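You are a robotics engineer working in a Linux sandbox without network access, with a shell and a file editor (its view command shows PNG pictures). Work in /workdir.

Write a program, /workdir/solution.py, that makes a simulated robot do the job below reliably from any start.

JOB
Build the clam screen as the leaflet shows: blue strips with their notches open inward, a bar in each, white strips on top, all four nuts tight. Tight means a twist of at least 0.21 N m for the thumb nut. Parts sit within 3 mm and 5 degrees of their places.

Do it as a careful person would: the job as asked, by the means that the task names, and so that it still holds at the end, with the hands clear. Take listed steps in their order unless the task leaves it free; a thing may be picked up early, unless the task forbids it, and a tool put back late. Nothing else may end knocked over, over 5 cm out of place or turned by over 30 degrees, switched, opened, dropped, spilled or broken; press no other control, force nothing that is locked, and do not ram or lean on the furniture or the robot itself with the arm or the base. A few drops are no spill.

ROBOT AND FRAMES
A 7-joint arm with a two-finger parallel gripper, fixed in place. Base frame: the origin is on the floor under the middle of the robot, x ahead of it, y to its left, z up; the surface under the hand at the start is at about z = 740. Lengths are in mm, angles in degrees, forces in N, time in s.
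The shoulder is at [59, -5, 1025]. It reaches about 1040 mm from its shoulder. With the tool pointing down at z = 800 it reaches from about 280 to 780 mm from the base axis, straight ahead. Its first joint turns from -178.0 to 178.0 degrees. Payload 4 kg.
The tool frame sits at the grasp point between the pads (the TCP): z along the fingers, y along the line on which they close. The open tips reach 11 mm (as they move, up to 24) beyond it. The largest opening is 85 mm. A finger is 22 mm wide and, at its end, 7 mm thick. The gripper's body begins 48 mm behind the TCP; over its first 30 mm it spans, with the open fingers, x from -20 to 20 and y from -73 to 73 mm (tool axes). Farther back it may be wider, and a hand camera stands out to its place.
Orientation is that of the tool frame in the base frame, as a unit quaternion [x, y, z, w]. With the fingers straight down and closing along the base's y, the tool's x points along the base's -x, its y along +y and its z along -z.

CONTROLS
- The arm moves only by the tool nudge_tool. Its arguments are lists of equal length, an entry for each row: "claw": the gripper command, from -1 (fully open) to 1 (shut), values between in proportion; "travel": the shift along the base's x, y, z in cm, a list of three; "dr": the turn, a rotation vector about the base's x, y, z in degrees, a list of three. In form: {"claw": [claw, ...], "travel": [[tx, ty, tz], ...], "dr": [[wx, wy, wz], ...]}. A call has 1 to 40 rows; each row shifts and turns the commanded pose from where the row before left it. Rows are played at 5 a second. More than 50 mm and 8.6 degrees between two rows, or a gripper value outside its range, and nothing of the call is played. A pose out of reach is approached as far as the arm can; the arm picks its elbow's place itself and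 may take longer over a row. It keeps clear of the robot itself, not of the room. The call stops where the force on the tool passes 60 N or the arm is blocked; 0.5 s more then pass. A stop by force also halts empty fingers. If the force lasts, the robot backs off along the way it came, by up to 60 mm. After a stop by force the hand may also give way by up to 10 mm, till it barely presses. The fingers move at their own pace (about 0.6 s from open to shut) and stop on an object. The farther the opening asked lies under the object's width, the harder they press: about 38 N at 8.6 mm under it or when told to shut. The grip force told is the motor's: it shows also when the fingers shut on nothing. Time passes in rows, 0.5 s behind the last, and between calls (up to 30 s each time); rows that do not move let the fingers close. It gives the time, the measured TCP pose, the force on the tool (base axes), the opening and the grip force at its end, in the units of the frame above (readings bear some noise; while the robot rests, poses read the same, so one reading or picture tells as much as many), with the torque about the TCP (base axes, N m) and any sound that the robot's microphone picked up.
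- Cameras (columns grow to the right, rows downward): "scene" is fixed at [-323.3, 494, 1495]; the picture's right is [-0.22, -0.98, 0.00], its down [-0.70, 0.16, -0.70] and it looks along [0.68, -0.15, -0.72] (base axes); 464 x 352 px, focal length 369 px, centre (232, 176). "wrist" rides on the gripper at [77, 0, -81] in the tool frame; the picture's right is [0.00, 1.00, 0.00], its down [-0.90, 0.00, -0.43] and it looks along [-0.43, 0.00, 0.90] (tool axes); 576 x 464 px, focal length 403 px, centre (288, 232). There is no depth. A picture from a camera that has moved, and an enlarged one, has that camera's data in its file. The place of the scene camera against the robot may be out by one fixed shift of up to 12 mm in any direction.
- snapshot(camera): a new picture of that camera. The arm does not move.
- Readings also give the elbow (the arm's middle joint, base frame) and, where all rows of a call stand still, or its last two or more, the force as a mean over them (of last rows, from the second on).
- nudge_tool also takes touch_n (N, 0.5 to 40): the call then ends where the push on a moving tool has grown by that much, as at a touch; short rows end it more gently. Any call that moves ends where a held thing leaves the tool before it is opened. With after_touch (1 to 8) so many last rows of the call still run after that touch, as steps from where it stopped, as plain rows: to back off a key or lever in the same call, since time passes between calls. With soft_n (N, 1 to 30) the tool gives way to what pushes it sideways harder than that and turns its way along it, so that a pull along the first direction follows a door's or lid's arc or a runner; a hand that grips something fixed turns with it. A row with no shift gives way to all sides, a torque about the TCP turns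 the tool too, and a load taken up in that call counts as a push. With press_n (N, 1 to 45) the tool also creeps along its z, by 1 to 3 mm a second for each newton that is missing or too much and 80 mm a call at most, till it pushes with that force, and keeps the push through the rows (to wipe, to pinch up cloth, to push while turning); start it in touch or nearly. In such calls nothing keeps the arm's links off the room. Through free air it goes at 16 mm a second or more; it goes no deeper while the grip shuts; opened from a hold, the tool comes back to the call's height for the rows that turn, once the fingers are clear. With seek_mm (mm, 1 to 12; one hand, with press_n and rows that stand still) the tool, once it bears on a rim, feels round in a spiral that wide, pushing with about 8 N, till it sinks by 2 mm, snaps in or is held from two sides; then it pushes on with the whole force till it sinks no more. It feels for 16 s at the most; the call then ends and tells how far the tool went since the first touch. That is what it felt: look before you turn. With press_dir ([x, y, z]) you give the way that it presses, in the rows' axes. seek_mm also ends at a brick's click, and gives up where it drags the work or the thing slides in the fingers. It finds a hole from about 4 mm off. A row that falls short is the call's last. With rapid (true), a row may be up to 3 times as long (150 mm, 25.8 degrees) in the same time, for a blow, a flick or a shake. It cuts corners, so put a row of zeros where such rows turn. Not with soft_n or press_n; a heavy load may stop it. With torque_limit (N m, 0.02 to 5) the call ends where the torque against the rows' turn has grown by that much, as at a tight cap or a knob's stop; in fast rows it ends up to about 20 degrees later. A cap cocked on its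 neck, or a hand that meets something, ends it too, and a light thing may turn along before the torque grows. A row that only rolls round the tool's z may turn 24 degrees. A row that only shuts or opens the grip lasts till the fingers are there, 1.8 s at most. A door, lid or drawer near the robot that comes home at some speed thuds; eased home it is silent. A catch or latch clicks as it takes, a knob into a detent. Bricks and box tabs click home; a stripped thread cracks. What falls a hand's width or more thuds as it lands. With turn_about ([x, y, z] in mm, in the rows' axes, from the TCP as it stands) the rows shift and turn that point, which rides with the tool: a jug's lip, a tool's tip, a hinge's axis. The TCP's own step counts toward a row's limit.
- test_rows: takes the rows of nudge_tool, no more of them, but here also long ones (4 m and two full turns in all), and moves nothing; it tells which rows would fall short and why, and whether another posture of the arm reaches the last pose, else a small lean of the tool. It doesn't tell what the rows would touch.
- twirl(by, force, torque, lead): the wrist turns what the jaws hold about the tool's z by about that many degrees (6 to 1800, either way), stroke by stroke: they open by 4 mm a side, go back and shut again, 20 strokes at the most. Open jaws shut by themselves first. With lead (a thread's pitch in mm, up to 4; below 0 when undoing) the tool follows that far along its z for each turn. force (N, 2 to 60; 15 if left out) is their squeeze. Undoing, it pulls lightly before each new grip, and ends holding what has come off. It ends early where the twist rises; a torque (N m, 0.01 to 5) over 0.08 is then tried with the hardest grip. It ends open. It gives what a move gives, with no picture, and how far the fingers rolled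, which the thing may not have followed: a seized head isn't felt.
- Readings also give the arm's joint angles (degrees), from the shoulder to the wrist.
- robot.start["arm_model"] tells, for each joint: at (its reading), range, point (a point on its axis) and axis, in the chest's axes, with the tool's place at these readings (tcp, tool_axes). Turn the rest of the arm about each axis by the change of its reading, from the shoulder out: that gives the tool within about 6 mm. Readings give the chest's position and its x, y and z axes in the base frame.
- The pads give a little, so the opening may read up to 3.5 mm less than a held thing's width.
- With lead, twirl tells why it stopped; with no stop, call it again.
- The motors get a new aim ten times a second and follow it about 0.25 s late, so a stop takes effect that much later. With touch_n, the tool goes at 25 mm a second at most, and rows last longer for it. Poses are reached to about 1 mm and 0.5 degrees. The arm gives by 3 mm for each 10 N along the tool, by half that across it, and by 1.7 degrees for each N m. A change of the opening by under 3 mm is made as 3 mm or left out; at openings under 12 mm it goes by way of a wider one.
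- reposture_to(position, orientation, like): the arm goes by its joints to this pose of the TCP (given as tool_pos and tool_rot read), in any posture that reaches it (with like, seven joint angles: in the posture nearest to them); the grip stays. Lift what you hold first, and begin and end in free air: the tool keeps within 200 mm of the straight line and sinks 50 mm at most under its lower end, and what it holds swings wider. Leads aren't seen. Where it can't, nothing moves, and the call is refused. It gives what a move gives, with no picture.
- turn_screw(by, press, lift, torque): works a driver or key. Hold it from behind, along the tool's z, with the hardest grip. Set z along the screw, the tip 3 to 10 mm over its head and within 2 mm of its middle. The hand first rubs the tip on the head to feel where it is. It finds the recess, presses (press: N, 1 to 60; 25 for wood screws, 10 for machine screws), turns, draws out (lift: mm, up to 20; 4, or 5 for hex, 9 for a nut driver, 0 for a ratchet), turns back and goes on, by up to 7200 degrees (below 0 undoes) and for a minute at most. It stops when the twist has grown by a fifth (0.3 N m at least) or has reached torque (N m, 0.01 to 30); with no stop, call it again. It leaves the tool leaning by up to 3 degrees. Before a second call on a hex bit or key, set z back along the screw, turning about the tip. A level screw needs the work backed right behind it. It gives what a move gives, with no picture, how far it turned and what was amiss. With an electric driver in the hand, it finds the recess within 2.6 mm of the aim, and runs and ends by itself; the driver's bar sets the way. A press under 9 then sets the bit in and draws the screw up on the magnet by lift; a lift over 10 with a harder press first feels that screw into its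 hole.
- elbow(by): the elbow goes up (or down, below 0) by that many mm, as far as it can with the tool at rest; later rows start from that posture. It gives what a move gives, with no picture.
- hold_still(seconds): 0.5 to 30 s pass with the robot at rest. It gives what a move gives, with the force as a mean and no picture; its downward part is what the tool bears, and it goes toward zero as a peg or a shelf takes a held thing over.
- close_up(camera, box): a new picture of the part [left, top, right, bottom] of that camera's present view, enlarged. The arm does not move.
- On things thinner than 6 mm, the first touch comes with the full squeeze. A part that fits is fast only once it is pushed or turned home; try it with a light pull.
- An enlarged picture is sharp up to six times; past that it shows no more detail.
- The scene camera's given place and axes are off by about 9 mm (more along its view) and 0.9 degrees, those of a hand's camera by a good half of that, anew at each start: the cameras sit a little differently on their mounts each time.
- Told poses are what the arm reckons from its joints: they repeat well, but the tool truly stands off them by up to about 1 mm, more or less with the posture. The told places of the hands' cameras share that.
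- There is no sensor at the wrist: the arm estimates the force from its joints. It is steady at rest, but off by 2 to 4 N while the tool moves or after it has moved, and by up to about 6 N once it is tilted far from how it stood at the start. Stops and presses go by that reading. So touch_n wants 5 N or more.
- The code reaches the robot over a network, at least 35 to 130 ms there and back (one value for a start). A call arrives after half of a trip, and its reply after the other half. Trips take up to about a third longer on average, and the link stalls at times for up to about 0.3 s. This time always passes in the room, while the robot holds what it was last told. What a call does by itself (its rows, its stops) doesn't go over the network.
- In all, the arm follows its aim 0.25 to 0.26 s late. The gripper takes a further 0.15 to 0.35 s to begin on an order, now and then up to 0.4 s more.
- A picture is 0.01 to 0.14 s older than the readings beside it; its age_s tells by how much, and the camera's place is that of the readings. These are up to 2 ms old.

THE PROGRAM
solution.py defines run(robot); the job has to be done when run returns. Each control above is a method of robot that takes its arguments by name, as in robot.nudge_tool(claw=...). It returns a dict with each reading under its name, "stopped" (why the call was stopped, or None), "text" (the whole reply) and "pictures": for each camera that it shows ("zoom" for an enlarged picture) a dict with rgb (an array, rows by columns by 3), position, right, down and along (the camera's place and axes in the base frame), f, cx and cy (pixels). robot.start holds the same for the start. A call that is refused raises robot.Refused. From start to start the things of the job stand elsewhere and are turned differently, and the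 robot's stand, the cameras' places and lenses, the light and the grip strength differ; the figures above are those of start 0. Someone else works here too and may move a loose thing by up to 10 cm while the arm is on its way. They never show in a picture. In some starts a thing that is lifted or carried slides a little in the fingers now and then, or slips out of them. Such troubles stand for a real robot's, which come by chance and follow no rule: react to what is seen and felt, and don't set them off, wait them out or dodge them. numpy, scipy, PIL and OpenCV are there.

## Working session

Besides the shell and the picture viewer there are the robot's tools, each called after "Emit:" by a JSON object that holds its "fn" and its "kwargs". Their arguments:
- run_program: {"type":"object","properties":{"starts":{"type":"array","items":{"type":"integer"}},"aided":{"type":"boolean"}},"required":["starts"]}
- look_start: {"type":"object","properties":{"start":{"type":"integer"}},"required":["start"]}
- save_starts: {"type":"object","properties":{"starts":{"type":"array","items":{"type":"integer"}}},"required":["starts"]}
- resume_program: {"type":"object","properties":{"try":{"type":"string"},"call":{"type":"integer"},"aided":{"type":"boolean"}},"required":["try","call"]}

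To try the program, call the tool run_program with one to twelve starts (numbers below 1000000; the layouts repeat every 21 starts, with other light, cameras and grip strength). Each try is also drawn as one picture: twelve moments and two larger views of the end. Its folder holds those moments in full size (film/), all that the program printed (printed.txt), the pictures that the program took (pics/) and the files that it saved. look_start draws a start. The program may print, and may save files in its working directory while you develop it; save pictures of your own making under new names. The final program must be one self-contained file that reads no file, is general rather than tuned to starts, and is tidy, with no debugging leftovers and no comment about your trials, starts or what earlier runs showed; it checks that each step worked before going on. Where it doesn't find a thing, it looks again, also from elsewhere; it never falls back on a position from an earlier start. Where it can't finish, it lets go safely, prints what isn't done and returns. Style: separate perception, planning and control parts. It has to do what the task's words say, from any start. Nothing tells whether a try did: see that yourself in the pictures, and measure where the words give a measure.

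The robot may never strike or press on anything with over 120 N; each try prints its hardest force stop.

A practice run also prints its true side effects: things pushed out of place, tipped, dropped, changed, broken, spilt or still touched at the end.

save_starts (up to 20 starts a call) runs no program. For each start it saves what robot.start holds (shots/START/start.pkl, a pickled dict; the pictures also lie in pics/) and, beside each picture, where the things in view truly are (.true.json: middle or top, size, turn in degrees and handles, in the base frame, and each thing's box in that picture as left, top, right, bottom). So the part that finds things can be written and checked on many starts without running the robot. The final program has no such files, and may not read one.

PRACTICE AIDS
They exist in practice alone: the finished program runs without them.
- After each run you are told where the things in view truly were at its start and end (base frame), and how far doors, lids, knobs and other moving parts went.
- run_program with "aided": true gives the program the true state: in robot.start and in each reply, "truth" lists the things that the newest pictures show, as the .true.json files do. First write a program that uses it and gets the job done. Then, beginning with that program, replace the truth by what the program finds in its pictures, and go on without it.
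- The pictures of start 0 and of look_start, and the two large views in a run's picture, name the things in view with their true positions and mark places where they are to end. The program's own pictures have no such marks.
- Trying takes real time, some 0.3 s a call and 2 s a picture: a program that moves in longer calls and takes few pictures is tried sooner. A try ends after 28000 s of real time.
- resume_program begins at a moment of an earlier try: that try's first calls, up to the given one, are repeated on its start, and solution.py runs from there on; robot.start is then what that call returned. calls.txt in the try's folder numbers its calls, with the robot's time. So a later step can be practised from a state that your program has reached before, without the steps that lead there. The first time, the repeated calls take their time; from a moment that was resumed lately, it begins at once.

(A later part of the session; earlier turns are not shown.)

```bash
cd /workdir; cat src/20_gauge.py
```

```text
def straight_edge(start, end, outward, count):
    """Model points of an edge, as rows of (place, outward normal, direction)."""
    along = np.subtract(end, start) / np.linalg.norm(np.subtract(end, start))
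    return np.array([(point, outward, along) for point in np.linspace(start, end, count)], float)


def hole_edge(middle, radius):
    spokes = unit(np.arange(0.0, 360.0, 15.0))
    return np.stack([middle + radius * spokes, -spokes, np.cross(UP, spokes)], 1)


FRAME_EDGES = np.concatenate(
    [straight_edge((-156, side * y, RAIL_TOP - 0.7), (156, side * y, RAIL_TOP - 0.7), (0, side * out, 0), 79)
     for side in (-1, 1) for y, out in ((RAIL_INNER, -1), (FRAME_HALF[1], 1))]
    + [straight_edge((side * x, -reach, PLATE_TOP - 0.5), (side * x, reach, PLATE_TOP - 0.5), (side * out, 0, 0), 40)
       for side in (-1, 1) for x, out, reach in ((PLATE_INNER, -1, 60), (FRAME_HALF[0], 1, 96))])


class Trace:
    """Where model edges really lie in a view: the steepest drop of a tone outward of each point."""

    def __init__(self, view, tone, pose, edges, reach, least=0.1):
        spots = view.project(pose(edges[:, 0]))
        along = view.project(pose(edges[:, 0] + edges[:, 2])) - spots
        across = np.c_[-along[:, 1], along[:, 0]] / (np.linalg.norm(along, axis=1)[:, None] + 1e-9)
        outward = view.project(pose(edges[:, 0] + edges[:, 1])) - spots
        across *= np.sign((outward * across).sum(1))[:, None]
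        steps = np.arange(-reach - 1.25, reach + 1.3, 0.25)
        profile, seen = view.read(tone, spots[:, None] + across[:, None] * steps[:, None])
        drop = (profile[:, :-8] - profile[:, 8:]) * (seen[:, :-8] & seen[:, 8:])
        rows, peak = np.arange(len(edges)), drop[:, 1:-1].argmax(1) + 1
        before, at, after = (drop[rows, peak + k] for k in (-1, 0, 1))
        offset = steps[4:-4][peak] + 0.125 * (before - after) / np.minimum(before - 2 * at + after, -1e-6)
        self.in_sight = seen[:, np.abs(steps) <= 2].all(1)
        self.found = self.in_sight & (at > least) & (at >= before) & (at >= after)
        self.view, self.points, self.across = view, edges[self.found, 0], across[self.found]
        self.pixels = (spots + across * offset[:, None])[self.found]

    def misses(self, pose, camera=None):
        return ((self.view.project(pose(self.points), camera) - self.pixels) * self.across).sum(1)

    def agreeing(self, pose, tolerance=1.2):
        """For each model point, whether an edge was found where this pose has it."""
        agree = self.found.copy()
        agree[self.found] = np.abs(self.misses(pose)) < tolerance
        return agree


def robust_fit(misses, spread, start, scale):
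    """The parameters that best explain pixel misses; spread is how far each is expected to stray."""
    spread, x = np.array(spread, float), np.array(start, float)
    for _ in range(3):
        miss = misses(x)
        slopes = np.array([(misses(x + step) - miss) / 1e-3 for step in np.diag(spread * 1e-3)]).T
        change = np.zeros(len(x))
        for _ in range(4):
            weighted = slopes.T / (scale ** 2 + (miss + slopes @ change) ** 2)
            change = -np.linalg.solve(weighted @ slopes + np.eye(len(x)), weighted @ miss + x / spread)
        x += change * spread
    return x


def fit_edges(view, tone, guess, edges, spread, reaches, least=0.1):
    """The pose near guess at which the edges fit the view, and the last trace."""
    x = np.zeros(6)
    for reach in reaches:
        trace = Trace(view, tone, guess @ Pose.step(x), edges, reach, least)
        x = robust_fit(lambda six: trace.misses(guess @ Pose.step(six)), spread, x, max(0.5, reach / 4))
    return guess @ Pose.step(x), trace


class Gauge:
    """Measures things whose place is roughly known, to a fraction of a millimetre."""

    FIXED = 1e-3

    def __init__(self, view):
        self.view = view

    def frame(self, guess, covers, doubt=1.5):
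        """The frame's pose from the edges that the covering parts leave in sight."""
        view = self.view.without(covers)
        reach = doubt * 3 * view.focal / (view.camera.p[2] - TABLE - RAIL_TOP)
        spread = (doubt, doubt, self.FIXED, self.FIXED, self.FIXED, doubt / 5)
        pose, trace = fit_edges(view, view.tones["steel"], guess, FRAME_EDGES, spread, (reach + 2, reach / 2 + 2, 2))
        agreeing, ends = trace.agreeing(pose), trace.in_sight & (FRAME_EDGES[:, 1, 0] != 0)
        if agreeing.sum() < max(10, 0.45 * trace.in_sight.sum()) or agreeing[ends].sum() < 0.4 * ends.sum() - 5:
            raise Trouble("the frame is not where it was")
        return Pose.level(*pose.p[:2], TABLE, pose.heading)

    def part(self, part, held):
        """The pose of a part that lies level, or that is held and may have slid or tipped."""
        measure = {"blue": self._strip, "white": self._strip, "bar": self._bar, "nut": self._nut}[part.kind]
        return measure(part, held)

    def _plan_view(self, image, pose, xs, ys, z):
        return self.view.read(image, self.view.project(pose(plan_grid(xs, ys, z))))

    def _hole(self, tone, pose, middle, radius, reach):
        """The pose shifted so that middle lies on the darkest round hole nearby, and its contrast."""
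        cell, rim = 0.25, radius + 2.5
        xs, ys = (np.arange(-r - rim, r + rim + 0.01, cell) for r in reach)
        values, seen = self._plan_view(tone, pose, middle[0] + xs, middle[1] + ys, middle[2])
        if not seen.any():
            return pose, 0.0
        around = np.arange(-rim, rim + 0.01, cell)
        distance = np.hypot(around[:, None], around) - radius
        inside, outside = (distance > -1.6) & (distance < 0), (distance > 0) & (distance < 1.6)
        kernel = (outside / outside.sum() - inside / inside.sum()).astype(np.float32)
        whole = cv2.filter2D(seen.astype(np.float32), -1, np.abs(kernel) / 2, borderType=cv2.BORDER_CONSTANT)
        contrast = cv2.filter2D(values, -1, kernel) * (whole > 0.97)
        i, j = np.unravel_index(contrast.argmax(), contrast.shape)
        return pose @ Pose((xs[i], ys[j], 0)), float(contrast[i, j])

    def _strip(self, part, held):
        height = SIZE[part.kind][2]
        tone, hole = self.view.tones[part.kind], np.array([STUD_X, 0, height])
        face, seen = self._plan_view(tone, part.pose, np.arange(100.0, 156), np.arange(-8.0, 9), height)
        top = np.percentile(face[seen], 75) if seen.any() else 0
        if top < 0.15:
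            raise Trouble(f"no {part.kind} strip where it should be")
        solid = ramp(tone / top, 0.55, 0.95).astype(np.float32)
        pose, contrast = self._hole(solid, part.pose, hole, STRIP_HOLE, (25, 6))
        if contrast < (0.2 if held else 0.3):  # a held strip may have a bright stud in its hole
            raise Trouble(f"the {part.kind} strip's hole is not in sight")
        edges = np.concatenate([hole_edge(hole, STRIP_HOLE), self._strip_side(part, -1), self._strip_side(part, 1)])
        spread = (3, 3, 6, 0.3, 4, 2) if held else (3, 3, 0.5, self.FIXED, self.FIXED, 3)
        pose, trace = fit_edges(self.view, tone / top, pose, edges[edges[:, 0, 0] > 0], spread, (10, 5, 2, 2))
        if trace.agreeing(pose).sum() < max(30, 0.45 * trace.in_sight.sum()):
            raise Trouble(f"the {part.kind} strip's edges don't fit")
        return pose

    @staticmethod
    def _strip_side(part, side):
        """The level stretches of a strip's upper edge on one side."""
        length, width, height = SIZE[part.kind]
        end, y = length / 2 - 2, side * width / 2
        runs = [(-end, end, height)]
        if part.kind == "blue":
            runs = [(-end, -TEETH_END - 3, height), (TEETH_END + 3, end, height)]
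            runs += ([(4 - TEETH_END, TEETH_END - 4, TOOTH_TOP)] if side == part.wall
                     else [(x + 9, x + 22, TOOTH_TOP) for x in NOTCHES[:-1]])
        return np.concatenate([straight_edge((x0, y, z), (x1, y, z), (0, side, 0), int((x1 - x0) / 2))
                               for x0, x1, z in runs])

    def _bar_sides(self, pose, start):
        """The outline of a bar's bright middle as the camera sees it."""
        length, _, height = SIZE["bar"]
        _, y, z = pose.inverse(self.view.camera.p) - height / 2 * UP
        ends = lattice((start, length / 2 - 4), 0, height / 2)
        return np.concatenate([straight_edge(*(ends + 4.2 * out), out, 40)
                               for out in np.array([(0, z, -y), (0, -z, y)]) / np.hypot(y, z)])

    def strip_lift(self, part):
        """How far the higher end of a strip stands off this pose, in a slanted view; None if it isn't there."""
        far_side = -np.sign(part.pose.inverse(self.view.camera.p)[1])
        spread = (self.FIXED, 0.4, 8, self.FIXED, 4, 0.1)
        pose, trace = fit_edges(self.view, self.view.tones[part.kind], part.pose, self._strip_side(part, far_side),
                                spread, (16, 7, 4, 2))
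        if trace.agreeing(pose, 1.5).sum() < max(20, 0.5 * trace.in_sight.sum()):
            return None
        ends = lattice((-STUD_X, STUD_X), 0, 0)
        return float(np.abs(pose(ends) - part.pose(ends))[:, 2].max())

    def wall_beyond(self, bar):
        """How much blue wall shows beyond the worse end of a bar, from above; None if the bar isn't there.

        A bar that rests on a wall instead of in the notch hides it.
        """
        half, cell, tones = SIZE["bar"][0] / 2, 0.25, self.view.tones
        body, _ = self._plan_view(tones["grey"], bar.pose, np.arange(6 - half, half - 6), np.arange(-3, 3.1, 0.5), 5.0)
        if body.mean() < 0.5:
            return None
        widths, top = [], TOOTH_TOP + SEAT["blue"] - SEAT["bar"]
        for end in (-1, 1):
            blue, _ = self._plan_view(tones["blue"] / tones["light"], bar.pose, end * (half + np.arange(-5, 9, cell)),
                                      np.arange(-10, 10.1, 0.5), top)
            teeth = np.median(blue[:20, [0, 1, -2, -1]])
            widths.append((blue[:, 8:-8] > 0.5 * max(teeth, 0.2)).sum(0).min() * cell)
        return float(min(widths))

    def _bar(self, part, held):
        grey, (length, _, height) = self.view.tones["grey"], SIZE["bar"]
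        shoulder, cell = length / 2 - 1, 0.5
        xs, ys = np.arange(shoulder - 50, shoulder + 30, cell), np.arange(-15, 15.1, cell)
        values, seen = self._plan_view(grey, part.pose, xs, ys, height - 2)
        across = np.convolve(values[:60].mean(0), np.r_[-np.ones(8), np.ones(17), -np.ones(8)], "valid")
        middle = across.argmax() + 16
        empty = (values[:, middle - 4:middle + 5].mean(1) < 0.5) & seen[:, middle]
        beyond = np.convolve(empty, np.ones(4), "valid") == 4
        if not beyond.any() or beyond.argmax() < 30:
            raise Trouble("no bar end where it should be")
        pose = part.pose @ Pose((xs[beyond.argmax()] - length / 2, ys[middle], 0))
        sides = [self._bar_sides(pose, -30)]
        ends = [straight_edge((shoulder, side * 2.8, 8.8), (shoulder, side * 3.4, 8.8), (1, 0, 0), 4)
                for side in (-1, 1)]
        spread = (3, 3, self.FIXED, self.FIXED, self.FIXED, 1 if held else 3)
        pose, trace = fit_edges(self.view, grey, pose, np.concatenate(ends + sides), spread, (7, 4, 3))
        agree = trace.agreeing(pose, 2.5)
        if agree[:8].sum() < 3 or agree.sum() < 0.4 * trace.in_sight.sum():
            raise Trouble("the bar's edges don't fit")
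        return pose

    def _nut(self, part, held):
        light, hole = np.minimum(self.view.tones["light"], 0.8), np.array([0, 0, SIZE["nut"][2]])
        face, _ = self._plan_view(light, part.pose, np.arange(-9.0, 10), np.arange(-9.0, 10), hole[2])
        tone = np.minimum(light / np.median(face), 1.15).astype(np.float32)
        pose, contrast = self._hole(tone, part.pose, hole, NUT_HOLE, (8, 3 if held else 8))
        if contrast < 0.12:
            raise Trouble("no nut where it should be")
        spread = (2, 2) + (self.FIXED,) * 4
        return fit_edges(self.view, tone, pose, hole_edge(hole, NUT_HOLE), spread, (3, 2), 0.05)[0]

    def shines(self, bar):
        """Whether a bright streak runs along most of a bar."""
        white, seen = self._plan_view(self.view.classes[..., CLASSES.index("white")].copy(), bar.pose,
                                      np.arange(-85.0, 86, 2), np.arange(-5, 5.1, 0.5), SIZE["bar"][2] / 2)
        streak = white.max(1)[seen.all(1)]
        return len(streak) > 20 and np.median(streak) > 0.35

    def notching(self, pose, y, z):
        """How clearly the notches show along a line of a blue strip: over 1 if they do, nan if it is out of sight."""
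        xs = np.arange(4 - TEETH_END, TEETH_END - 4, 1.0)
        light, seen = self._plan_view(self.view.tones["light"], pose, xs, y + np.array([-0.5, 0, 0.5]), z)
        xs, light = xs[seen.all(1)], light.mean(1)[seen.all(1)]
        if len(xs) < 90:
            return np.nan
        waves = np.exp(2j * np.pi * np.outer((1, 2, 3), xs) / (NOTCHES[1] - NOTCHES[0]))
        return float(np.linalg.norm(waves @ (light / light.mean() - 1)) / len(xs) / 0.02)

    def wall_side(self, pose):
        """The side of a blue strip, +1 or -1 in its own y, on which the notches are closed; 0 if it is overturned."""
        right, left = (self.notching(pose, side * 8.5, TOOTH_TOP) for side in (-1, 1))
        if np.isnan(left + right):
            raise Trouble("too little of the blue strip is in sight")
        return int(right > max(1, 1.5 * left)) - int(left > max(1, 1.5 * right))


def fit_in_space(first, charts):
    """Where a strip or bar that the first chart shows from above really lies: the pose that suits all charts best."""
    view, half = charts[0].view, SIZE[first.kind][2] / 2

    def between(a, b):
        return Pose((a + b) / 2, euler("ZY", bearing(b - a), -bearing((span(a, b), b[2] - a[2])))) @ Pose(-half * UP)

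    def merit(pose):
        return np.mean([chart.patch_fits(first.kind, pose) for chart in charts]) - abs(pose.p[2] - TABLE) / 2000

    ends = [[view.cast(pixel, TABLE + half + rise) for rise in range(0, 61, 3)] for pixel in view.project(first.axis)]
    best = max(itertools.starmap(between, itertools.product(*ends)), key=merit)
    steps = np.diag([2, 1, 1, 0, 0.5, 0.5])[[0, 1, 2, 4, 5]]
    for scale in (4, 4, 2, 2, 2, 1, 1, 1, 1, 0.5, 0.5, 0.5):
        best = max([best] + [best @ Pose.step(way * step) for step in steps for way in (scale, -scale)], key=merit)
    return first.at(best)


def notches_leftward(views, strip):
    """A blue strip, described so that the side on which slanted views show more of its notches is its +y."""
    half, votes = SIZE["blue"][2] / 2, []
    for view in views:
        side = np.sign(strip.pose.inverse(view.camera.p)[1])
        votes.append(side * (Gauge(view).notching(strip.pose, side * half, half) - 1))
    return strip.turned(0 if np.nansum(votes) >= 0 else 180)


def disc_cover(eye, points, radius, low, high):
    """How far an upright disc hides each of these points from the eye, or lies behind it."""
    rays = points - eye
    enter, leave = (eye[:2] + rays[:, :2] * (z - eye[2]) / rays[:, 2:] for z in (low, high))
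    way = leave - enter
    share = np.clip(-(enter * way).sum(1) / (way * way).sum(1), 0, 1)
    return ramp(np.linalg.norm(enter + share[:, None] * way, axis=1), radius + 0.6, radius - 0.6)


def meeting_point(sightings):
    """Where the lines of sight to a part's middle come closest to each other; in doubt, near the table."""
    eyes = np.array([view.camera.p for view, _ in sightings])
    rays = np.array([part.axis.mean(0) for _, part in sightings]) - eyes
    across = [np.eye(3) - np.outer(ray, ray) / (ray @ ray) for ray in rays] + [1e-3 * np.outer(UP, UP)]
    return np.linalg.solve(sum(across), sum(block @ anchor for block, anchor in zip(across, [*eyes, TABLE * UP])))


def nut_lie(sightings):
    """A nut's true pose: of the ways it can rest, the one whose dark wheel and brass hub fit the views best."""
    half = SIZE["nut"][2] / 2
    start = np.maximum(meeting_point(sightings), (-np.inf, -np.inf, TABLE + half))
    steps = np.arange(-24.0, 24.1, 1.2)
    points = start + lattice(steps, steps, 0)
    samples = []
    for view, _ in sightings:
        colours, seen = Chart(view).colours(points)
        light = view.read(view.tones["light"], view.project(points[seen]))[0]
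        green, dark, brass = (colours[seen, CLASSES.index(name)] for name in ("green", "dark", "brass"))
        dark = np.maximum(ramp(dark, 0.5, 0.95), ramp(light, 0.42, 0.32) * (1 - brass))
        weight = np.maximum(green + dark + brass, 0.25).clip(max=1)  # other colours may lie in front of the nut
        samples.append((view.camera.p, points[seen], dark, brass, weight))

    def misfit(middle, turn):
        local, total = (Pose(middle, turn) @ Pose(-half * UP)).inverse, 0.0
        for camera, places, dark, brass, weight in samples:
            eye = local(camera)
            hub, wheel = (disc_cover(eye, local(places), *disc) for disc in (HUB, WHEEL))
            hub, wheel = (hub * (1 - wheel), wheel) if eye[2] > HUB[2] else (hub, wheel * (1 - hub))
            total += weight @ ((wheel - dark) ** 2 + 6 * (hub - brass) ** 2)
        return total

    tipped = np.degrees(np.arctan2(HUB[2], WHEEL[0] - HUB[0]))
    turns = [np.eye(3), euler("y", 180)] + [euler("ZY", heading, tilt)
                                            for heading in range(0, 360, 15) for tilt in (tipped, 90)]
    bounds = start[:, None] + [(-12, 12), (-12, 12), (max(-20, TABLE + half - 2 - start[2]), 15)]
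    search = {"method": "Nelder-Mead", "bounds": bounds,
              "options": {"initial_simplex": start + 3 * np.eye(4, 3), "xatol": 0.3, "fatol": 2.0}}
    fit, turn = min(((minimize(misfit, start, (turn,), **search), turn) for turn in turns),
                    key=lambda item: item[0].fun)
    return Part("nut", Pose(fit.x, turn) @ Pose(-half * UP))


class Eye:
    """The wrist camera; learns how it really sits on the hand."""

    def __init__(self, robot, arm):
        self.robot, self.arm = robot, arm
        self.offset = np.zeros(3)
        self.table_colour = np.array([115, 175, 125], np.float32)
        self.nominal = self.mount = arm.pose.inverse @ told_pose(robot.start["pictures"]["wrist"])

    def look(self):
        picture = self.robot.snapshot(camera="wrist")["pictures"]["wrist"]
        return View(picture, self, self.arm.pose, self.arm.width)

    def tie_to_arm(self, views):
        """Splits the gap between told camera places and arm readings into mount and fixed offset."""
        rows = np.vstack([np.c_[v.reading.R, np.eye(3)] for v in views] + [np.eye(6)[3:] * [[0.1], [0.1], [1.0]]])
        gaps = np.concatenate([v.told.p - v.reading.p for v in views] + [np.zeros(3)])
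        place, self.offset = np.linalg.lstsq(rows, gaps, rcond=None)[0].reshape(2, 3)
        turn = Rotation.from_matrix([v.reading.R.T @ v.told.R for v in views]).mean().as_matrix()
        self.nominal, self.mount = Pose(place, turn), Pose(place, turn) @ self.nominal.inverse @ self.mount

    def calibrate(self, views, frame, reaches):
        """Fits the camera's mount and the bare frame's pose to these views; returns the latter."""
        x = np.r_[(self.nominal.inverse @ self.mount).p,
                  Rotation.from_matrix(self.nominal.R.T @ self.mount.R).as_rotvec(degrees=True), 0, 0, 0]

        def unpack(values):
            return self.nominal @ Pose.step(values[:6]), frame @ Pose.level(*values[6:8], 0, values[8])

        def misses(values):
            mount, pose = unpack(values)
            return np.concatenate([trace.misses(pose, tool @ mount) for trace, tool in zip(traces, tools)])

        tools, pose = [view.tool for view in views], frame
        for reach in reaches:
            pixels = [max(2.0, reach * view.focal / (view.camera.p[2] - TABLE)) for view in views]
            traces = [Trace(view, view.tones["steel"], pose, FRAME_EDGES[::2], r) for view, r in zip(views, pixels)]
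            x = robust_fit(misses, (8, 8, 8, 0.5, 0.5, 0.5, 20, 20, 5), x, max(0.5, max(pixels) / 4))
            self.mount, pose = unpack(x)
        if any(trace.agreeing(pose).sum() < 0.5 * trace.in_sight.sum() for trace in traces):
            raise Trouble("the frame looks different from view to view")
        return pose


def surroundings(cell):
    """A grid on the table's level, over all that the robot can see."""
    return plan_grid(np.arange(-500, 1400, cell), np.arange(-1000, 1400, cell), TABLE)


CELL = 10
SURROUNDINGS = surroundings(CELL)


class Scene:
    """What is known of the things on the table; fitted parts are kept in the frame's axes."""

    def __init__(self):
        self.frame = self.leaflet = self.table = self.bare = None
        self.loose, self.fitted, self.decoys = [], [], []

    @property
    def covers(self):
        return [part.within(self.frame) for part in self.fitted]

    def of_kind(self, kind):
        return [part for part in self.loose if part.kind == kind]

    def forget(self, part):
        self.loose = [other for other in self.loose if other is not part]

    def inset(self, points):
        """How far inside the table's edge these points lie."""
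        return -(np.asarray(points)[..., :2] @ self.table[:, :2].T + self.table[:, 2]).max(-1)

    def note_fixtures(self, views):
        """Finds the frame, the leaflet and the table's edge; returns whether all were seen."""
        found = [[item for view in views for item in Chart(view).find(kind)] for kind in ("frame", "leaflet")]
        if all(found):
            self.frame, self.leaflet = (max(items, key=lambda item: item[0])[1] for items in found)
            self._note_table(views)
        return all(found)

    def _note_table(self, views):
        """Takes the largest green area for the bare table, and its hull for the table's edge."""
        fine = surroundings(CELL / 4)
        green = np.zeros(fine.shape[:2], np.uint8)
        for view in views:
            classes, seen = Chart(view).colours(fine)
            green |= cv2.erode((seen & (classes[..., 0] > 0.9)).astype(np.uint8), np.ones((5, 5), np.uint8))
        _, labels = cv2.connectedComponents(green)
        bare = labels == np.bincount(labels.ravel())[1:].argmax() + 1
        self.table, self.bare = ConvexHull(fine[bare, :2]).equations, bare[::4, ::4]

    def note_covered_table(self):
        """Counts the table under the frame, the strips and the nuts as bare, since these may be gone later."""
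        for box in [frame_area(self.frame)] + [part.box for part in self.loose if part.kind != "bar"]:
            self.bare |= box.distances(SURROUNDINGS) < 25

    def parts_in(self, view, kind):
        """The parts of this kind that are seen to lie flat on the table or in the rack."""
        chart = Chart(view.without(self.covers), self.inset)
        parts = [Part(kind, pose, 0, score) for score, pose in chart.find(kind)]
        for part in parts:
            if kind == "bar" and chart.share("grey", part.pose(lattice((-RACK_RAIL, RACK_RAIL), (-11, 11), 10))) > 0.6:
                part.pose = part.pose.moved(RACK_LIFT * UP)
        return [part for part in parts if self._plausible(part) and not self._is_rail(part)]

    def note_parts(self, view):
        """Renews the loose parts from a view; returns those that lie wholly within it."""
        uncovered, whole = view.without(self.covers), []
        self.loose = [part for part in self.loose if not uncovered.shows(part.outline(4))]
        for part in (part for kind in SIZE for part in self.parts_in(view, kind)):
            twins = [other for other in self.of_kind(part.kind) if same_place(part.kind, other.pose, part.pose)]
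            shown = view.shows(part.outline(4))
            if shown or all(part.score > twin.score for twin in twins):
                self.loose = [other for other in self.loose if other not in twins] + [part]
                whole += [part] * shown
        return whole

    def _stranger_chart(self, view, kind):
        known = [part for part in self.loose + self.covers + self.decoys if part.kind == kind]
        return Chart(view.without(known + bare_steel(self.frame) * (kind == "bar")), self.inset, FALLEN)

    def stranger_in(self, view, kind, near=None, within=None):
        """A part of this kind that is none of the known ones, as it would lie if level; None if there is none."""
        chart = self._stranger_chart(view, kind)
        parts = [Part(kind, pose, 0, score) for lift in (0, 18, 36)
                 for score, pose in chart.find(kind, near, within, lift)]
        return max(filter(self._plausible, parts), key=lambda part: part.score, default=None)

    def locate(self, first, views):
        """How a stranger in the first view really lies; None if it is only a decoy, such as a piece of the rack."""
        if first.kind == "nut":
            finds = [first] + [self.stranger_in(view, "nut", first.pose.p, 20) for view in views[1:]]
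            sightings = [(view, nut) for view, nut in zip(views, finds) if nut]
            return nut_lie(sightings) if any(nut.score > 0.76 for _, nut in sightings) else None
        part = fit_in_space(first, [self._stranger_chart(view, first.kind) for view in views])
        if part.axis[:, 2].min() < TABLE - 8:
            return None
        if part.kind == "bar":
            return part if any(Gauge(view).shines(part) for view in views) else None
        return notches_leftward(views[1:], part) if part.kind == "blue" else part

    def lying_flat(self, views, part):
        """The loose part that this one is, if it is seen to lie flat on the table; the first view is from above."""
        slack = {"white": 9, "nut": 7}.get(part.kind, 4)
        for other in (other for view in views for other in self.parts_in(view, part.kind)):
            lift = (part.axis - other.axis)[:, 2].mean()
            if span(other.pose.p, part.pose.p) < 12 and part.pose.tilt < 4 and lift < slack:
                other.wall = Gauge(views[0]).wall_side(other.pose) if other.kind == "blue" else 0
                return other
        return None

    def _is_rail(self, part):
        """Whether a find is one of the frame's rails, which shine like a white strip in bright light."""
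        x, y, _ = np.abs(self.frame.inverse(part.pose.p))
        return part.kind == "white" and x < 60 and abs(y - STUD_Y) < 20

    def _plausible(self, part):
        """Whether a find lies on the table with its middle half, and not behind the leaflet."""
        x, y, _ = self.leaflet.inverse(part.pose.p)
        on_table = self.inset((part.pose.p + part.axis) / 2).min() > TEMPLATES[part.kind].inset
        return on_table and (x < 0 or abs(y) > LEAFLET_HALF + 0.2 * x)
```

```bash
cd /workdir; sed -n 1,260p src/30_plan.py
```

```text
# ------------------------------------------------------------------ planning

TRANSIT = TABLE + 105.0
HOVER = 26.0
OPENINGS = {"blue": (40, 34, 30), "white": (40, 34, 30), "bar": (24, 20), "nut": (44, 38)}
MARKS = {"blue": (STUD_X, 15.2), "white": (STUD_X, 10.0), "bar": (91.5, 10.0)}
PITCHES = (0, -7, 7, -14, 14, -20, 20)
ROLLS = {"blue": (0, -7, 7), "white": (0, -7, 7), "bar": (0, -8, 8, -15, 15), "nut": (0,)}
SWING = (-30, -20, -10, 0, 15, 25, 35, 45, 55)
TIPPING, TIPPING_OPENING = 66.0, 44.0
ROOM = {"blue": 24.0, "white": 24.0, "bar": 40.0, "nut": 24.0}
ROOM_SLACK = 10.0
TIP_HEIGHT = {"blue": 2.7, "white": 2.5, "bar": -0.7, "nut": 5.5}

SURVEY = ([(azimuth, 560, 1290, 0, 34, 0) for azimuth in (96, 68, 40, 12, -16, -44)]
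          + [(azimuth, 455, 1200, 0, 8, 0) for azimuth in (-40, -6, 28, 62, 96)])


def seats():
    """All places to fill, in the frame's axes and in the leaflet's order."""
    rails = [Part(kind, Pose((0, side * STUD_Y, SEAT[kind])), side * (kind == "blue"))
             for kind in ("blue", "white") for side in (1, -1)]
    bars = [Part("bar", Pose.level(x, 0, SEAT["bar"], 90)) for x in NOTCHES]
    nuts = [Part("nut", Pose((x * STUD_X, y * STUD_Y, STUD_TOP - NUT_ENTRY)))
            for x, y in ((1, 1), (-1, -1), (-1, 1), (1, -1))]
    return rails[:2] + bars + rails[2:] + nuts


def beside(seat):
    """Where a held part waits so that one picture shows both it and the frame, in the frame's axes."""
    inward = -np.sign(seat.pose.p[1]) * np.array([0.0, 1.0, 0.0])
    shift = {"bar": (25, 0), "nut": (-40, 0)}.get(seat.kind, (25, 45))
    return seat.pose.moved(shift[0] * seat.pose.R[:, 0] + shift[1] * inward).at_height(STUD_TOP + 12)


def finger_points(opening):
    inner, tip = opening / 2, fingertip(opening)
    levels = ((tip, 0), (tip, 7), (tip / 2, 10), (0, 0), (-8, 14), (-16, 23), (-25, 32), (-36, 36))
    return np.vstack([lattice((-11, 0, 11), (-inner - y, inner + y), z) for z, y in levels])


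HAND_BODY = np.vstack([
    lattice((-20, 20), np.linspace(-73, 73, 7), (-48, -78)),
    lattice((55, 80, 102), (-25, 0, 25), (-68, -112)),
    *[50 * unit(np.arange(0.0, 360.0, 30.0)) - depth * UP for depth in (100, 160, 220, 300)]])


def frame_boxes(frame):
    boxes = end_plates(frame)
    for half in (frame, frame @ Pose.level(heading=180)):
        boxes.append(Box(half, (-FRAME_HALF[0], RAIL_INNER, 0), (*FRAME_HALF, RAIL_TOP)))
        boxes += [Box(half @ Pose((x, STUD_Y, 0)), (-4, -4, 0), (4, 4, STUD_TOP)) for x in (-STUD_X, STUD_X)]
    return boxes


def leaflet_boxes(leaflet):
    board = leaflet @ Pose(R=euler("y", np.degrees(np.arctan2(LEAFLET_DEPTH, LEAFLET_TOP))))
    return [Box(board, (0, -LEAFLET_HALF, 0), (80, LEAFLET_HALF, np.hypot(LEAFLET_DEPTH, LEAFLET_TOP))),
            Box(leaflet, (0, -LEAFLET_HALF, 0), (LEAFLET_DEPTH + 20, LEAFLET_HALF, 12))]


def swept(frame, goal, margin=0.0):
    """The areas that the frame covers on its way to goal."""
    return [frame_area(frame.toward(goal, share), margin) for share in np.linspace(0, 1, 5)]


def cheapest_first(options):
    """The possible ones of some (cost, ...) options, in order."""
    return sorted((option for option in options if option[0] < np.inf), key=lambda option: option[0])


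ROBOT_BASE = Box(Pose(), (-200, -80, 0), (125, 240, 1100))


@dataclass
class Grasp:
    """How to take a part and where it then goes; sight, pick and hold are the tool in the part's axes."""
    part: Part
    sight: Pose
    pick: Pose
    hold: Pose
    opening: float
    seat: Part


class Reach:
    """What the arm can do, from its link lengths, with the elbow up."""

    def __init__(self, start):
        model = start["arm_model"]
        points = np.array(model["point"] + [model["tcp"]]) + start["chest position"]
        self.shoulder = np.r_[points[0, :2], points[1, 2]]
        self.upper, self.fore, self.hand = np.linalg.norm(points[[3, 5, 7]] - points[[1, 3, 5]], axis=1)
        self.shortfalls = []

    def azimuth(self, point):
        return bearing(point - self.shoulder)

    def joints(self, tool):
        """The joint angles for a pose, or None if the wrist is too far or too near."""
        wrist = tool((0, 0, -self.hand)) - self.shoulder
        distance, radial = np.linalg.norm(wrist), unit(bearing(wrist))
        if not 280 < distance < self.upper + self.fore - 12:
            return None
        rise = np.arcsin(wrist[2] / distance) + np.arccos(
            (self.upper ** 2 + distance ** 2 - self.fore ** 2) / (2 * self.upper * distance))
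        upper, sideways = np.cos(rise) * radial + np.sin(rise) * UP, np.cross(UP, radial)
        forearm = (wrist - self.upper * upper) / self.fore
        x, y, z = tool.R.T
        return np.degrees([np.arctan2(radial[1], radial[0]), np.pi / 2 - rise, 0, np.arccos(upper @ forearm),
                           np.arctan2(z @ sideways, z @ np.cross(sideways, forearm)), np.arccos(z @ forearm),
                           np.arctan2(y @ forearm, x @ forearm)])

    def excess(self, joints):
        """By how many degrees a posture goes beyond what the arm follows reliably."""
        if joints is None:
            return 60.0
        lean, swing, bend = joints[1], abs(joints[4]), joints[5]
        return max(0.0, (10 - lean) / 4, swing - 65, 12 - bend, bend - 108)

    def effort(self, tool):
        """How awkward a pose is: 0 when easy, more where the arm has fallen short, infinite when out of reach."""
        joints = self.joints(tool)
        if self.excess(joints) > 0:
            return np.inf
        elbow, swing, bend, twist = np.abs(joints[3:])
        strain = (ramp(elbow, 36, 21) + ramp(elbow, 130, 140) + ramp(swing, 30, 65) + ramp(bend, 30, 12)
                  + ramp(twist, 135, 180) + ramp(twist, 110, 150) * ramp(bend, 80, 100))
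        failures = sum(np.linalg.norm(tool.p - other.p) < 90 and np.linalg.norm(tool.turn_to(other)) < 25
                       for other in self.shortfalls)
        return float(2 * strain + twist / 200 + 5 * failures)

    def effort_over(self, tool):
        """The effort of a pose or of the one at carrying height over it, whichever is more."""
        return max(self.effort(tool), self.effort(tool.at_height(TRANSIT)))

    def stance(self, tool, twist_near=0.0):
        """(azimuth, radius, height, twist, pitch, roll) of a pose."""
        azimuth = self.azimuth(tool.p)
        heading, pitch, roll = hand_angles(tool)
        twist = twist_near + wrap(heading - azimuth - twist_near)
        return np.array([azimuth, span(tool.p, self.shoulder), tool.p[2], twist, pitch, roll])

    def pose(self, stance):
        azimuth, radius, height, twist, pitch, roll = stance
        return hand_pose(self.shoulder + radius * unit(azimuth), azimuth + twist, pitch, roll).at_height(height)


class Planner:
    """Chooses viewpoints, grasps, routes and resting places that are in reach and clear."""

    def __init__(self, scene, eye, reach):
        self.scene, self.eye, self.reach = scene, eye, reach
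        self.failed_picks = []

    def obstacles(self, but=None):
        scene, boxes = self.scene, [ROBOT_BASE]
        if scene.leaflet:
            boxes += leaflet_boxes(scene.leaflet)
        if scene.frame:
            boxes += frame_boxes(scene.frame) + [part.box for part in scene.covers]
        return boxes + [part.box for part in scene.loose if part is not but]

    def clearance(self, tools, opening, held=None, but=None, boxes=None):
        own = np.vstack([HAND_BODY, finger_points(opening)] + ([held.outline(count=21)] if held else []))
        points = np.vstack([tool(own) for tool in tools])
        return min(box.distance(points) for box in boxes or self.obstacles(but))

    def pinches_frame(self, tool, opening):
        """Whether one of the frame's thin end plates would stand between the fingers."""
        jaw = tool(lattice((-11, 0, 11), np.linspace(-opening / 2, opening / 2, 15), fingertip(opening)))
        return any(plate.distance(jaw) < 0 for plate in end_plates(self.scene.frame))

    # routes

    def routes(self, start, wrist_angle, goal, opening, held):
        """Ways from start to goal, up to carrying height, round the robot and down; the clear ones or the best."""
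        a = self.reach.stance(start, wrist_angle)
        b = self.reach.stance(goal, a[3])
        if abs(b[3]) > 185:
            b = self.reach.stance(goal)
        first, last = (np.r_[s[:2], max(s[2], TRANSIT), s[3:]] for s in (a, b))
        wanted = min(12.0, self.clearance([self.reach.pose(s) for s in (first, last)], opening, held) - 1)
        rated = []
        for via in self._detours(first, last, held):
            poses = self._through([first, *via, last])
            merit = min(wanted, self.clearance(poses, opening, held))
            merit -= 5 * max(self.reach.excess(self.reach.joints(pose)) for pose in poses[1:] or poses)
            rated.append((merit, self._through([a, first, *via, last, b])[1:] or [goal]))
            if merit >= wanted:
                yield rated[-1][1]
        rated.sort(key=lambda item: -item[0])
        yield from (route for merit, route in rated if rated[0][0] - 3 < merit < wanted)

    @staticmethod
    def _detours(first, last, held):
        yield []
        for height, radius in ((0, 520), (0, 450), (0, 380), (0, 600), (TABLE + 200, 480), (TABLE + 330, 520)):
            out, back = (np.r_[s[0], radius, max(s[2], height), s[3], s[4:] * bool(held)] for s in (first, last))
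            yield [out, back]
            yield [out, np.r_[out[:3], back[3:]], back]
            yield [out, np.r_[back[:3], out[3:]], back]
            yield [np.r_[out[:3], back[3:]]]

    def _through(self, stances):
        poses = [self.reach.pose(stances[0])]
        for a, b in zip(stances, stances[1:]):
            azimuth, radius, height, twist, pitch, roll = b - a
            length = np.linalg.norm((np.radians(azimuth) * max(a[1], b[1]), radius, height))
            count = int(np.ceil(max(length / 42, np.hypot(azimuth + twist, np.hypot(pitch, roll)) / 7.5) - 1e-3))
            poses += [self.reach.pose(a + (b - a) * k / count) for k in range(1, count + 1)]
        return poses

    # viewpoints

    def viewpoint(self, points, distance, heading, slants=(), held=None):
        """A pose that shows these points, or else their middle part, with little turning from heading.

        It looks down from above, or aslant along one of the level directions in slants.
        """
        middle = (points.min(0) + points.max(0)) / 2
        for share in (1.0, 0.85, 0.7, 0.5):
            options = self._viewpoints(middle, share * (points - middle), distance, heading, slants)
            for _, tool in cheapest_first(options):
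                if self.clearance([tool], FULL_OPENING, held) > 20:
                    return tool
        raise Trouble("there is no place to look from")

    def _viewpoints(self, middle, offsets, distance, heading, slants):
        asides = (0, -0.4, 0.4) if slants else (0,)
        for turn, pitch, aside in itertools.product(range(-180, 180, 20), range(-25, 46, 10), asides):
            hand = hand_pose((0, 0, 0), heading + turn, pitch)
            camera = hand @ self.eye.mount
            ray = camera.R @ (aside, -0.19, 1) / np.linalg.norm((aside, 0.19, 1))
            slant = min((4 * abs(ray @ way - 0.42) for way in slants), default=np.hypot(*ray[:2]))
            for farther in (1.0, 1.2, 1.45):
                tool = hand.moved(middle - farther * distance * ray - camera.p)
                local = (tool @ self.eye.mount).inverse(middle + offsets)
                right, down = (local[:, :2] / local[:, 2:]).T
                if np.abs(right).max() < 0.62 and -0.52 < down.min() and down.max() < 0.15:
                    yield self.reach.effort(tool) + 3 * slant + 2 * farther + abs(turn) / 250, tool
                    break

    def calibration_poses(self):
        """Poses that show the frame's nearest corners from close by, with the hand turned different ways."""
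        corners = self.scene.frame(lattice((-STUD_X + 20, STUD_X - 20), (-STUD_Y + 15, STUD_Y - 15), RAIL_TOP))
        corner = min(corners, key=lambda point: abs(span(point, self.reach.shoulder) - 470))
        poses = []
        for twist, distance, pitch in ((0, 220, 15), (-100, 190, 10), (-100, 135, 0), (100, 135, 0), (100, 190, 10)):
            hand = hand_pose((0, 0, 0), self.reach.azimuth(corner) + twist, pitch)
            camera = hand @ self.eye.mount
            tool = hand.moved(corner - distance * camera.R @ (0, -0.15, 0.99) - camera.p)
            tool = tool.at_height(max(tool.p[2], TRANSIT))
            if self.reach.effort(tool) < np.inf and self.clearance([tool], FULL_OPENING) > 15:
                poses.append(tool)
        return poses

    def upright(self, point, heading):
        """The easier of the two upright tool poses at this point that lie along heading."""
        return min((hand_pose(point, heading + turn) for turn in (0, 180)), key=self.reach.effort)
```

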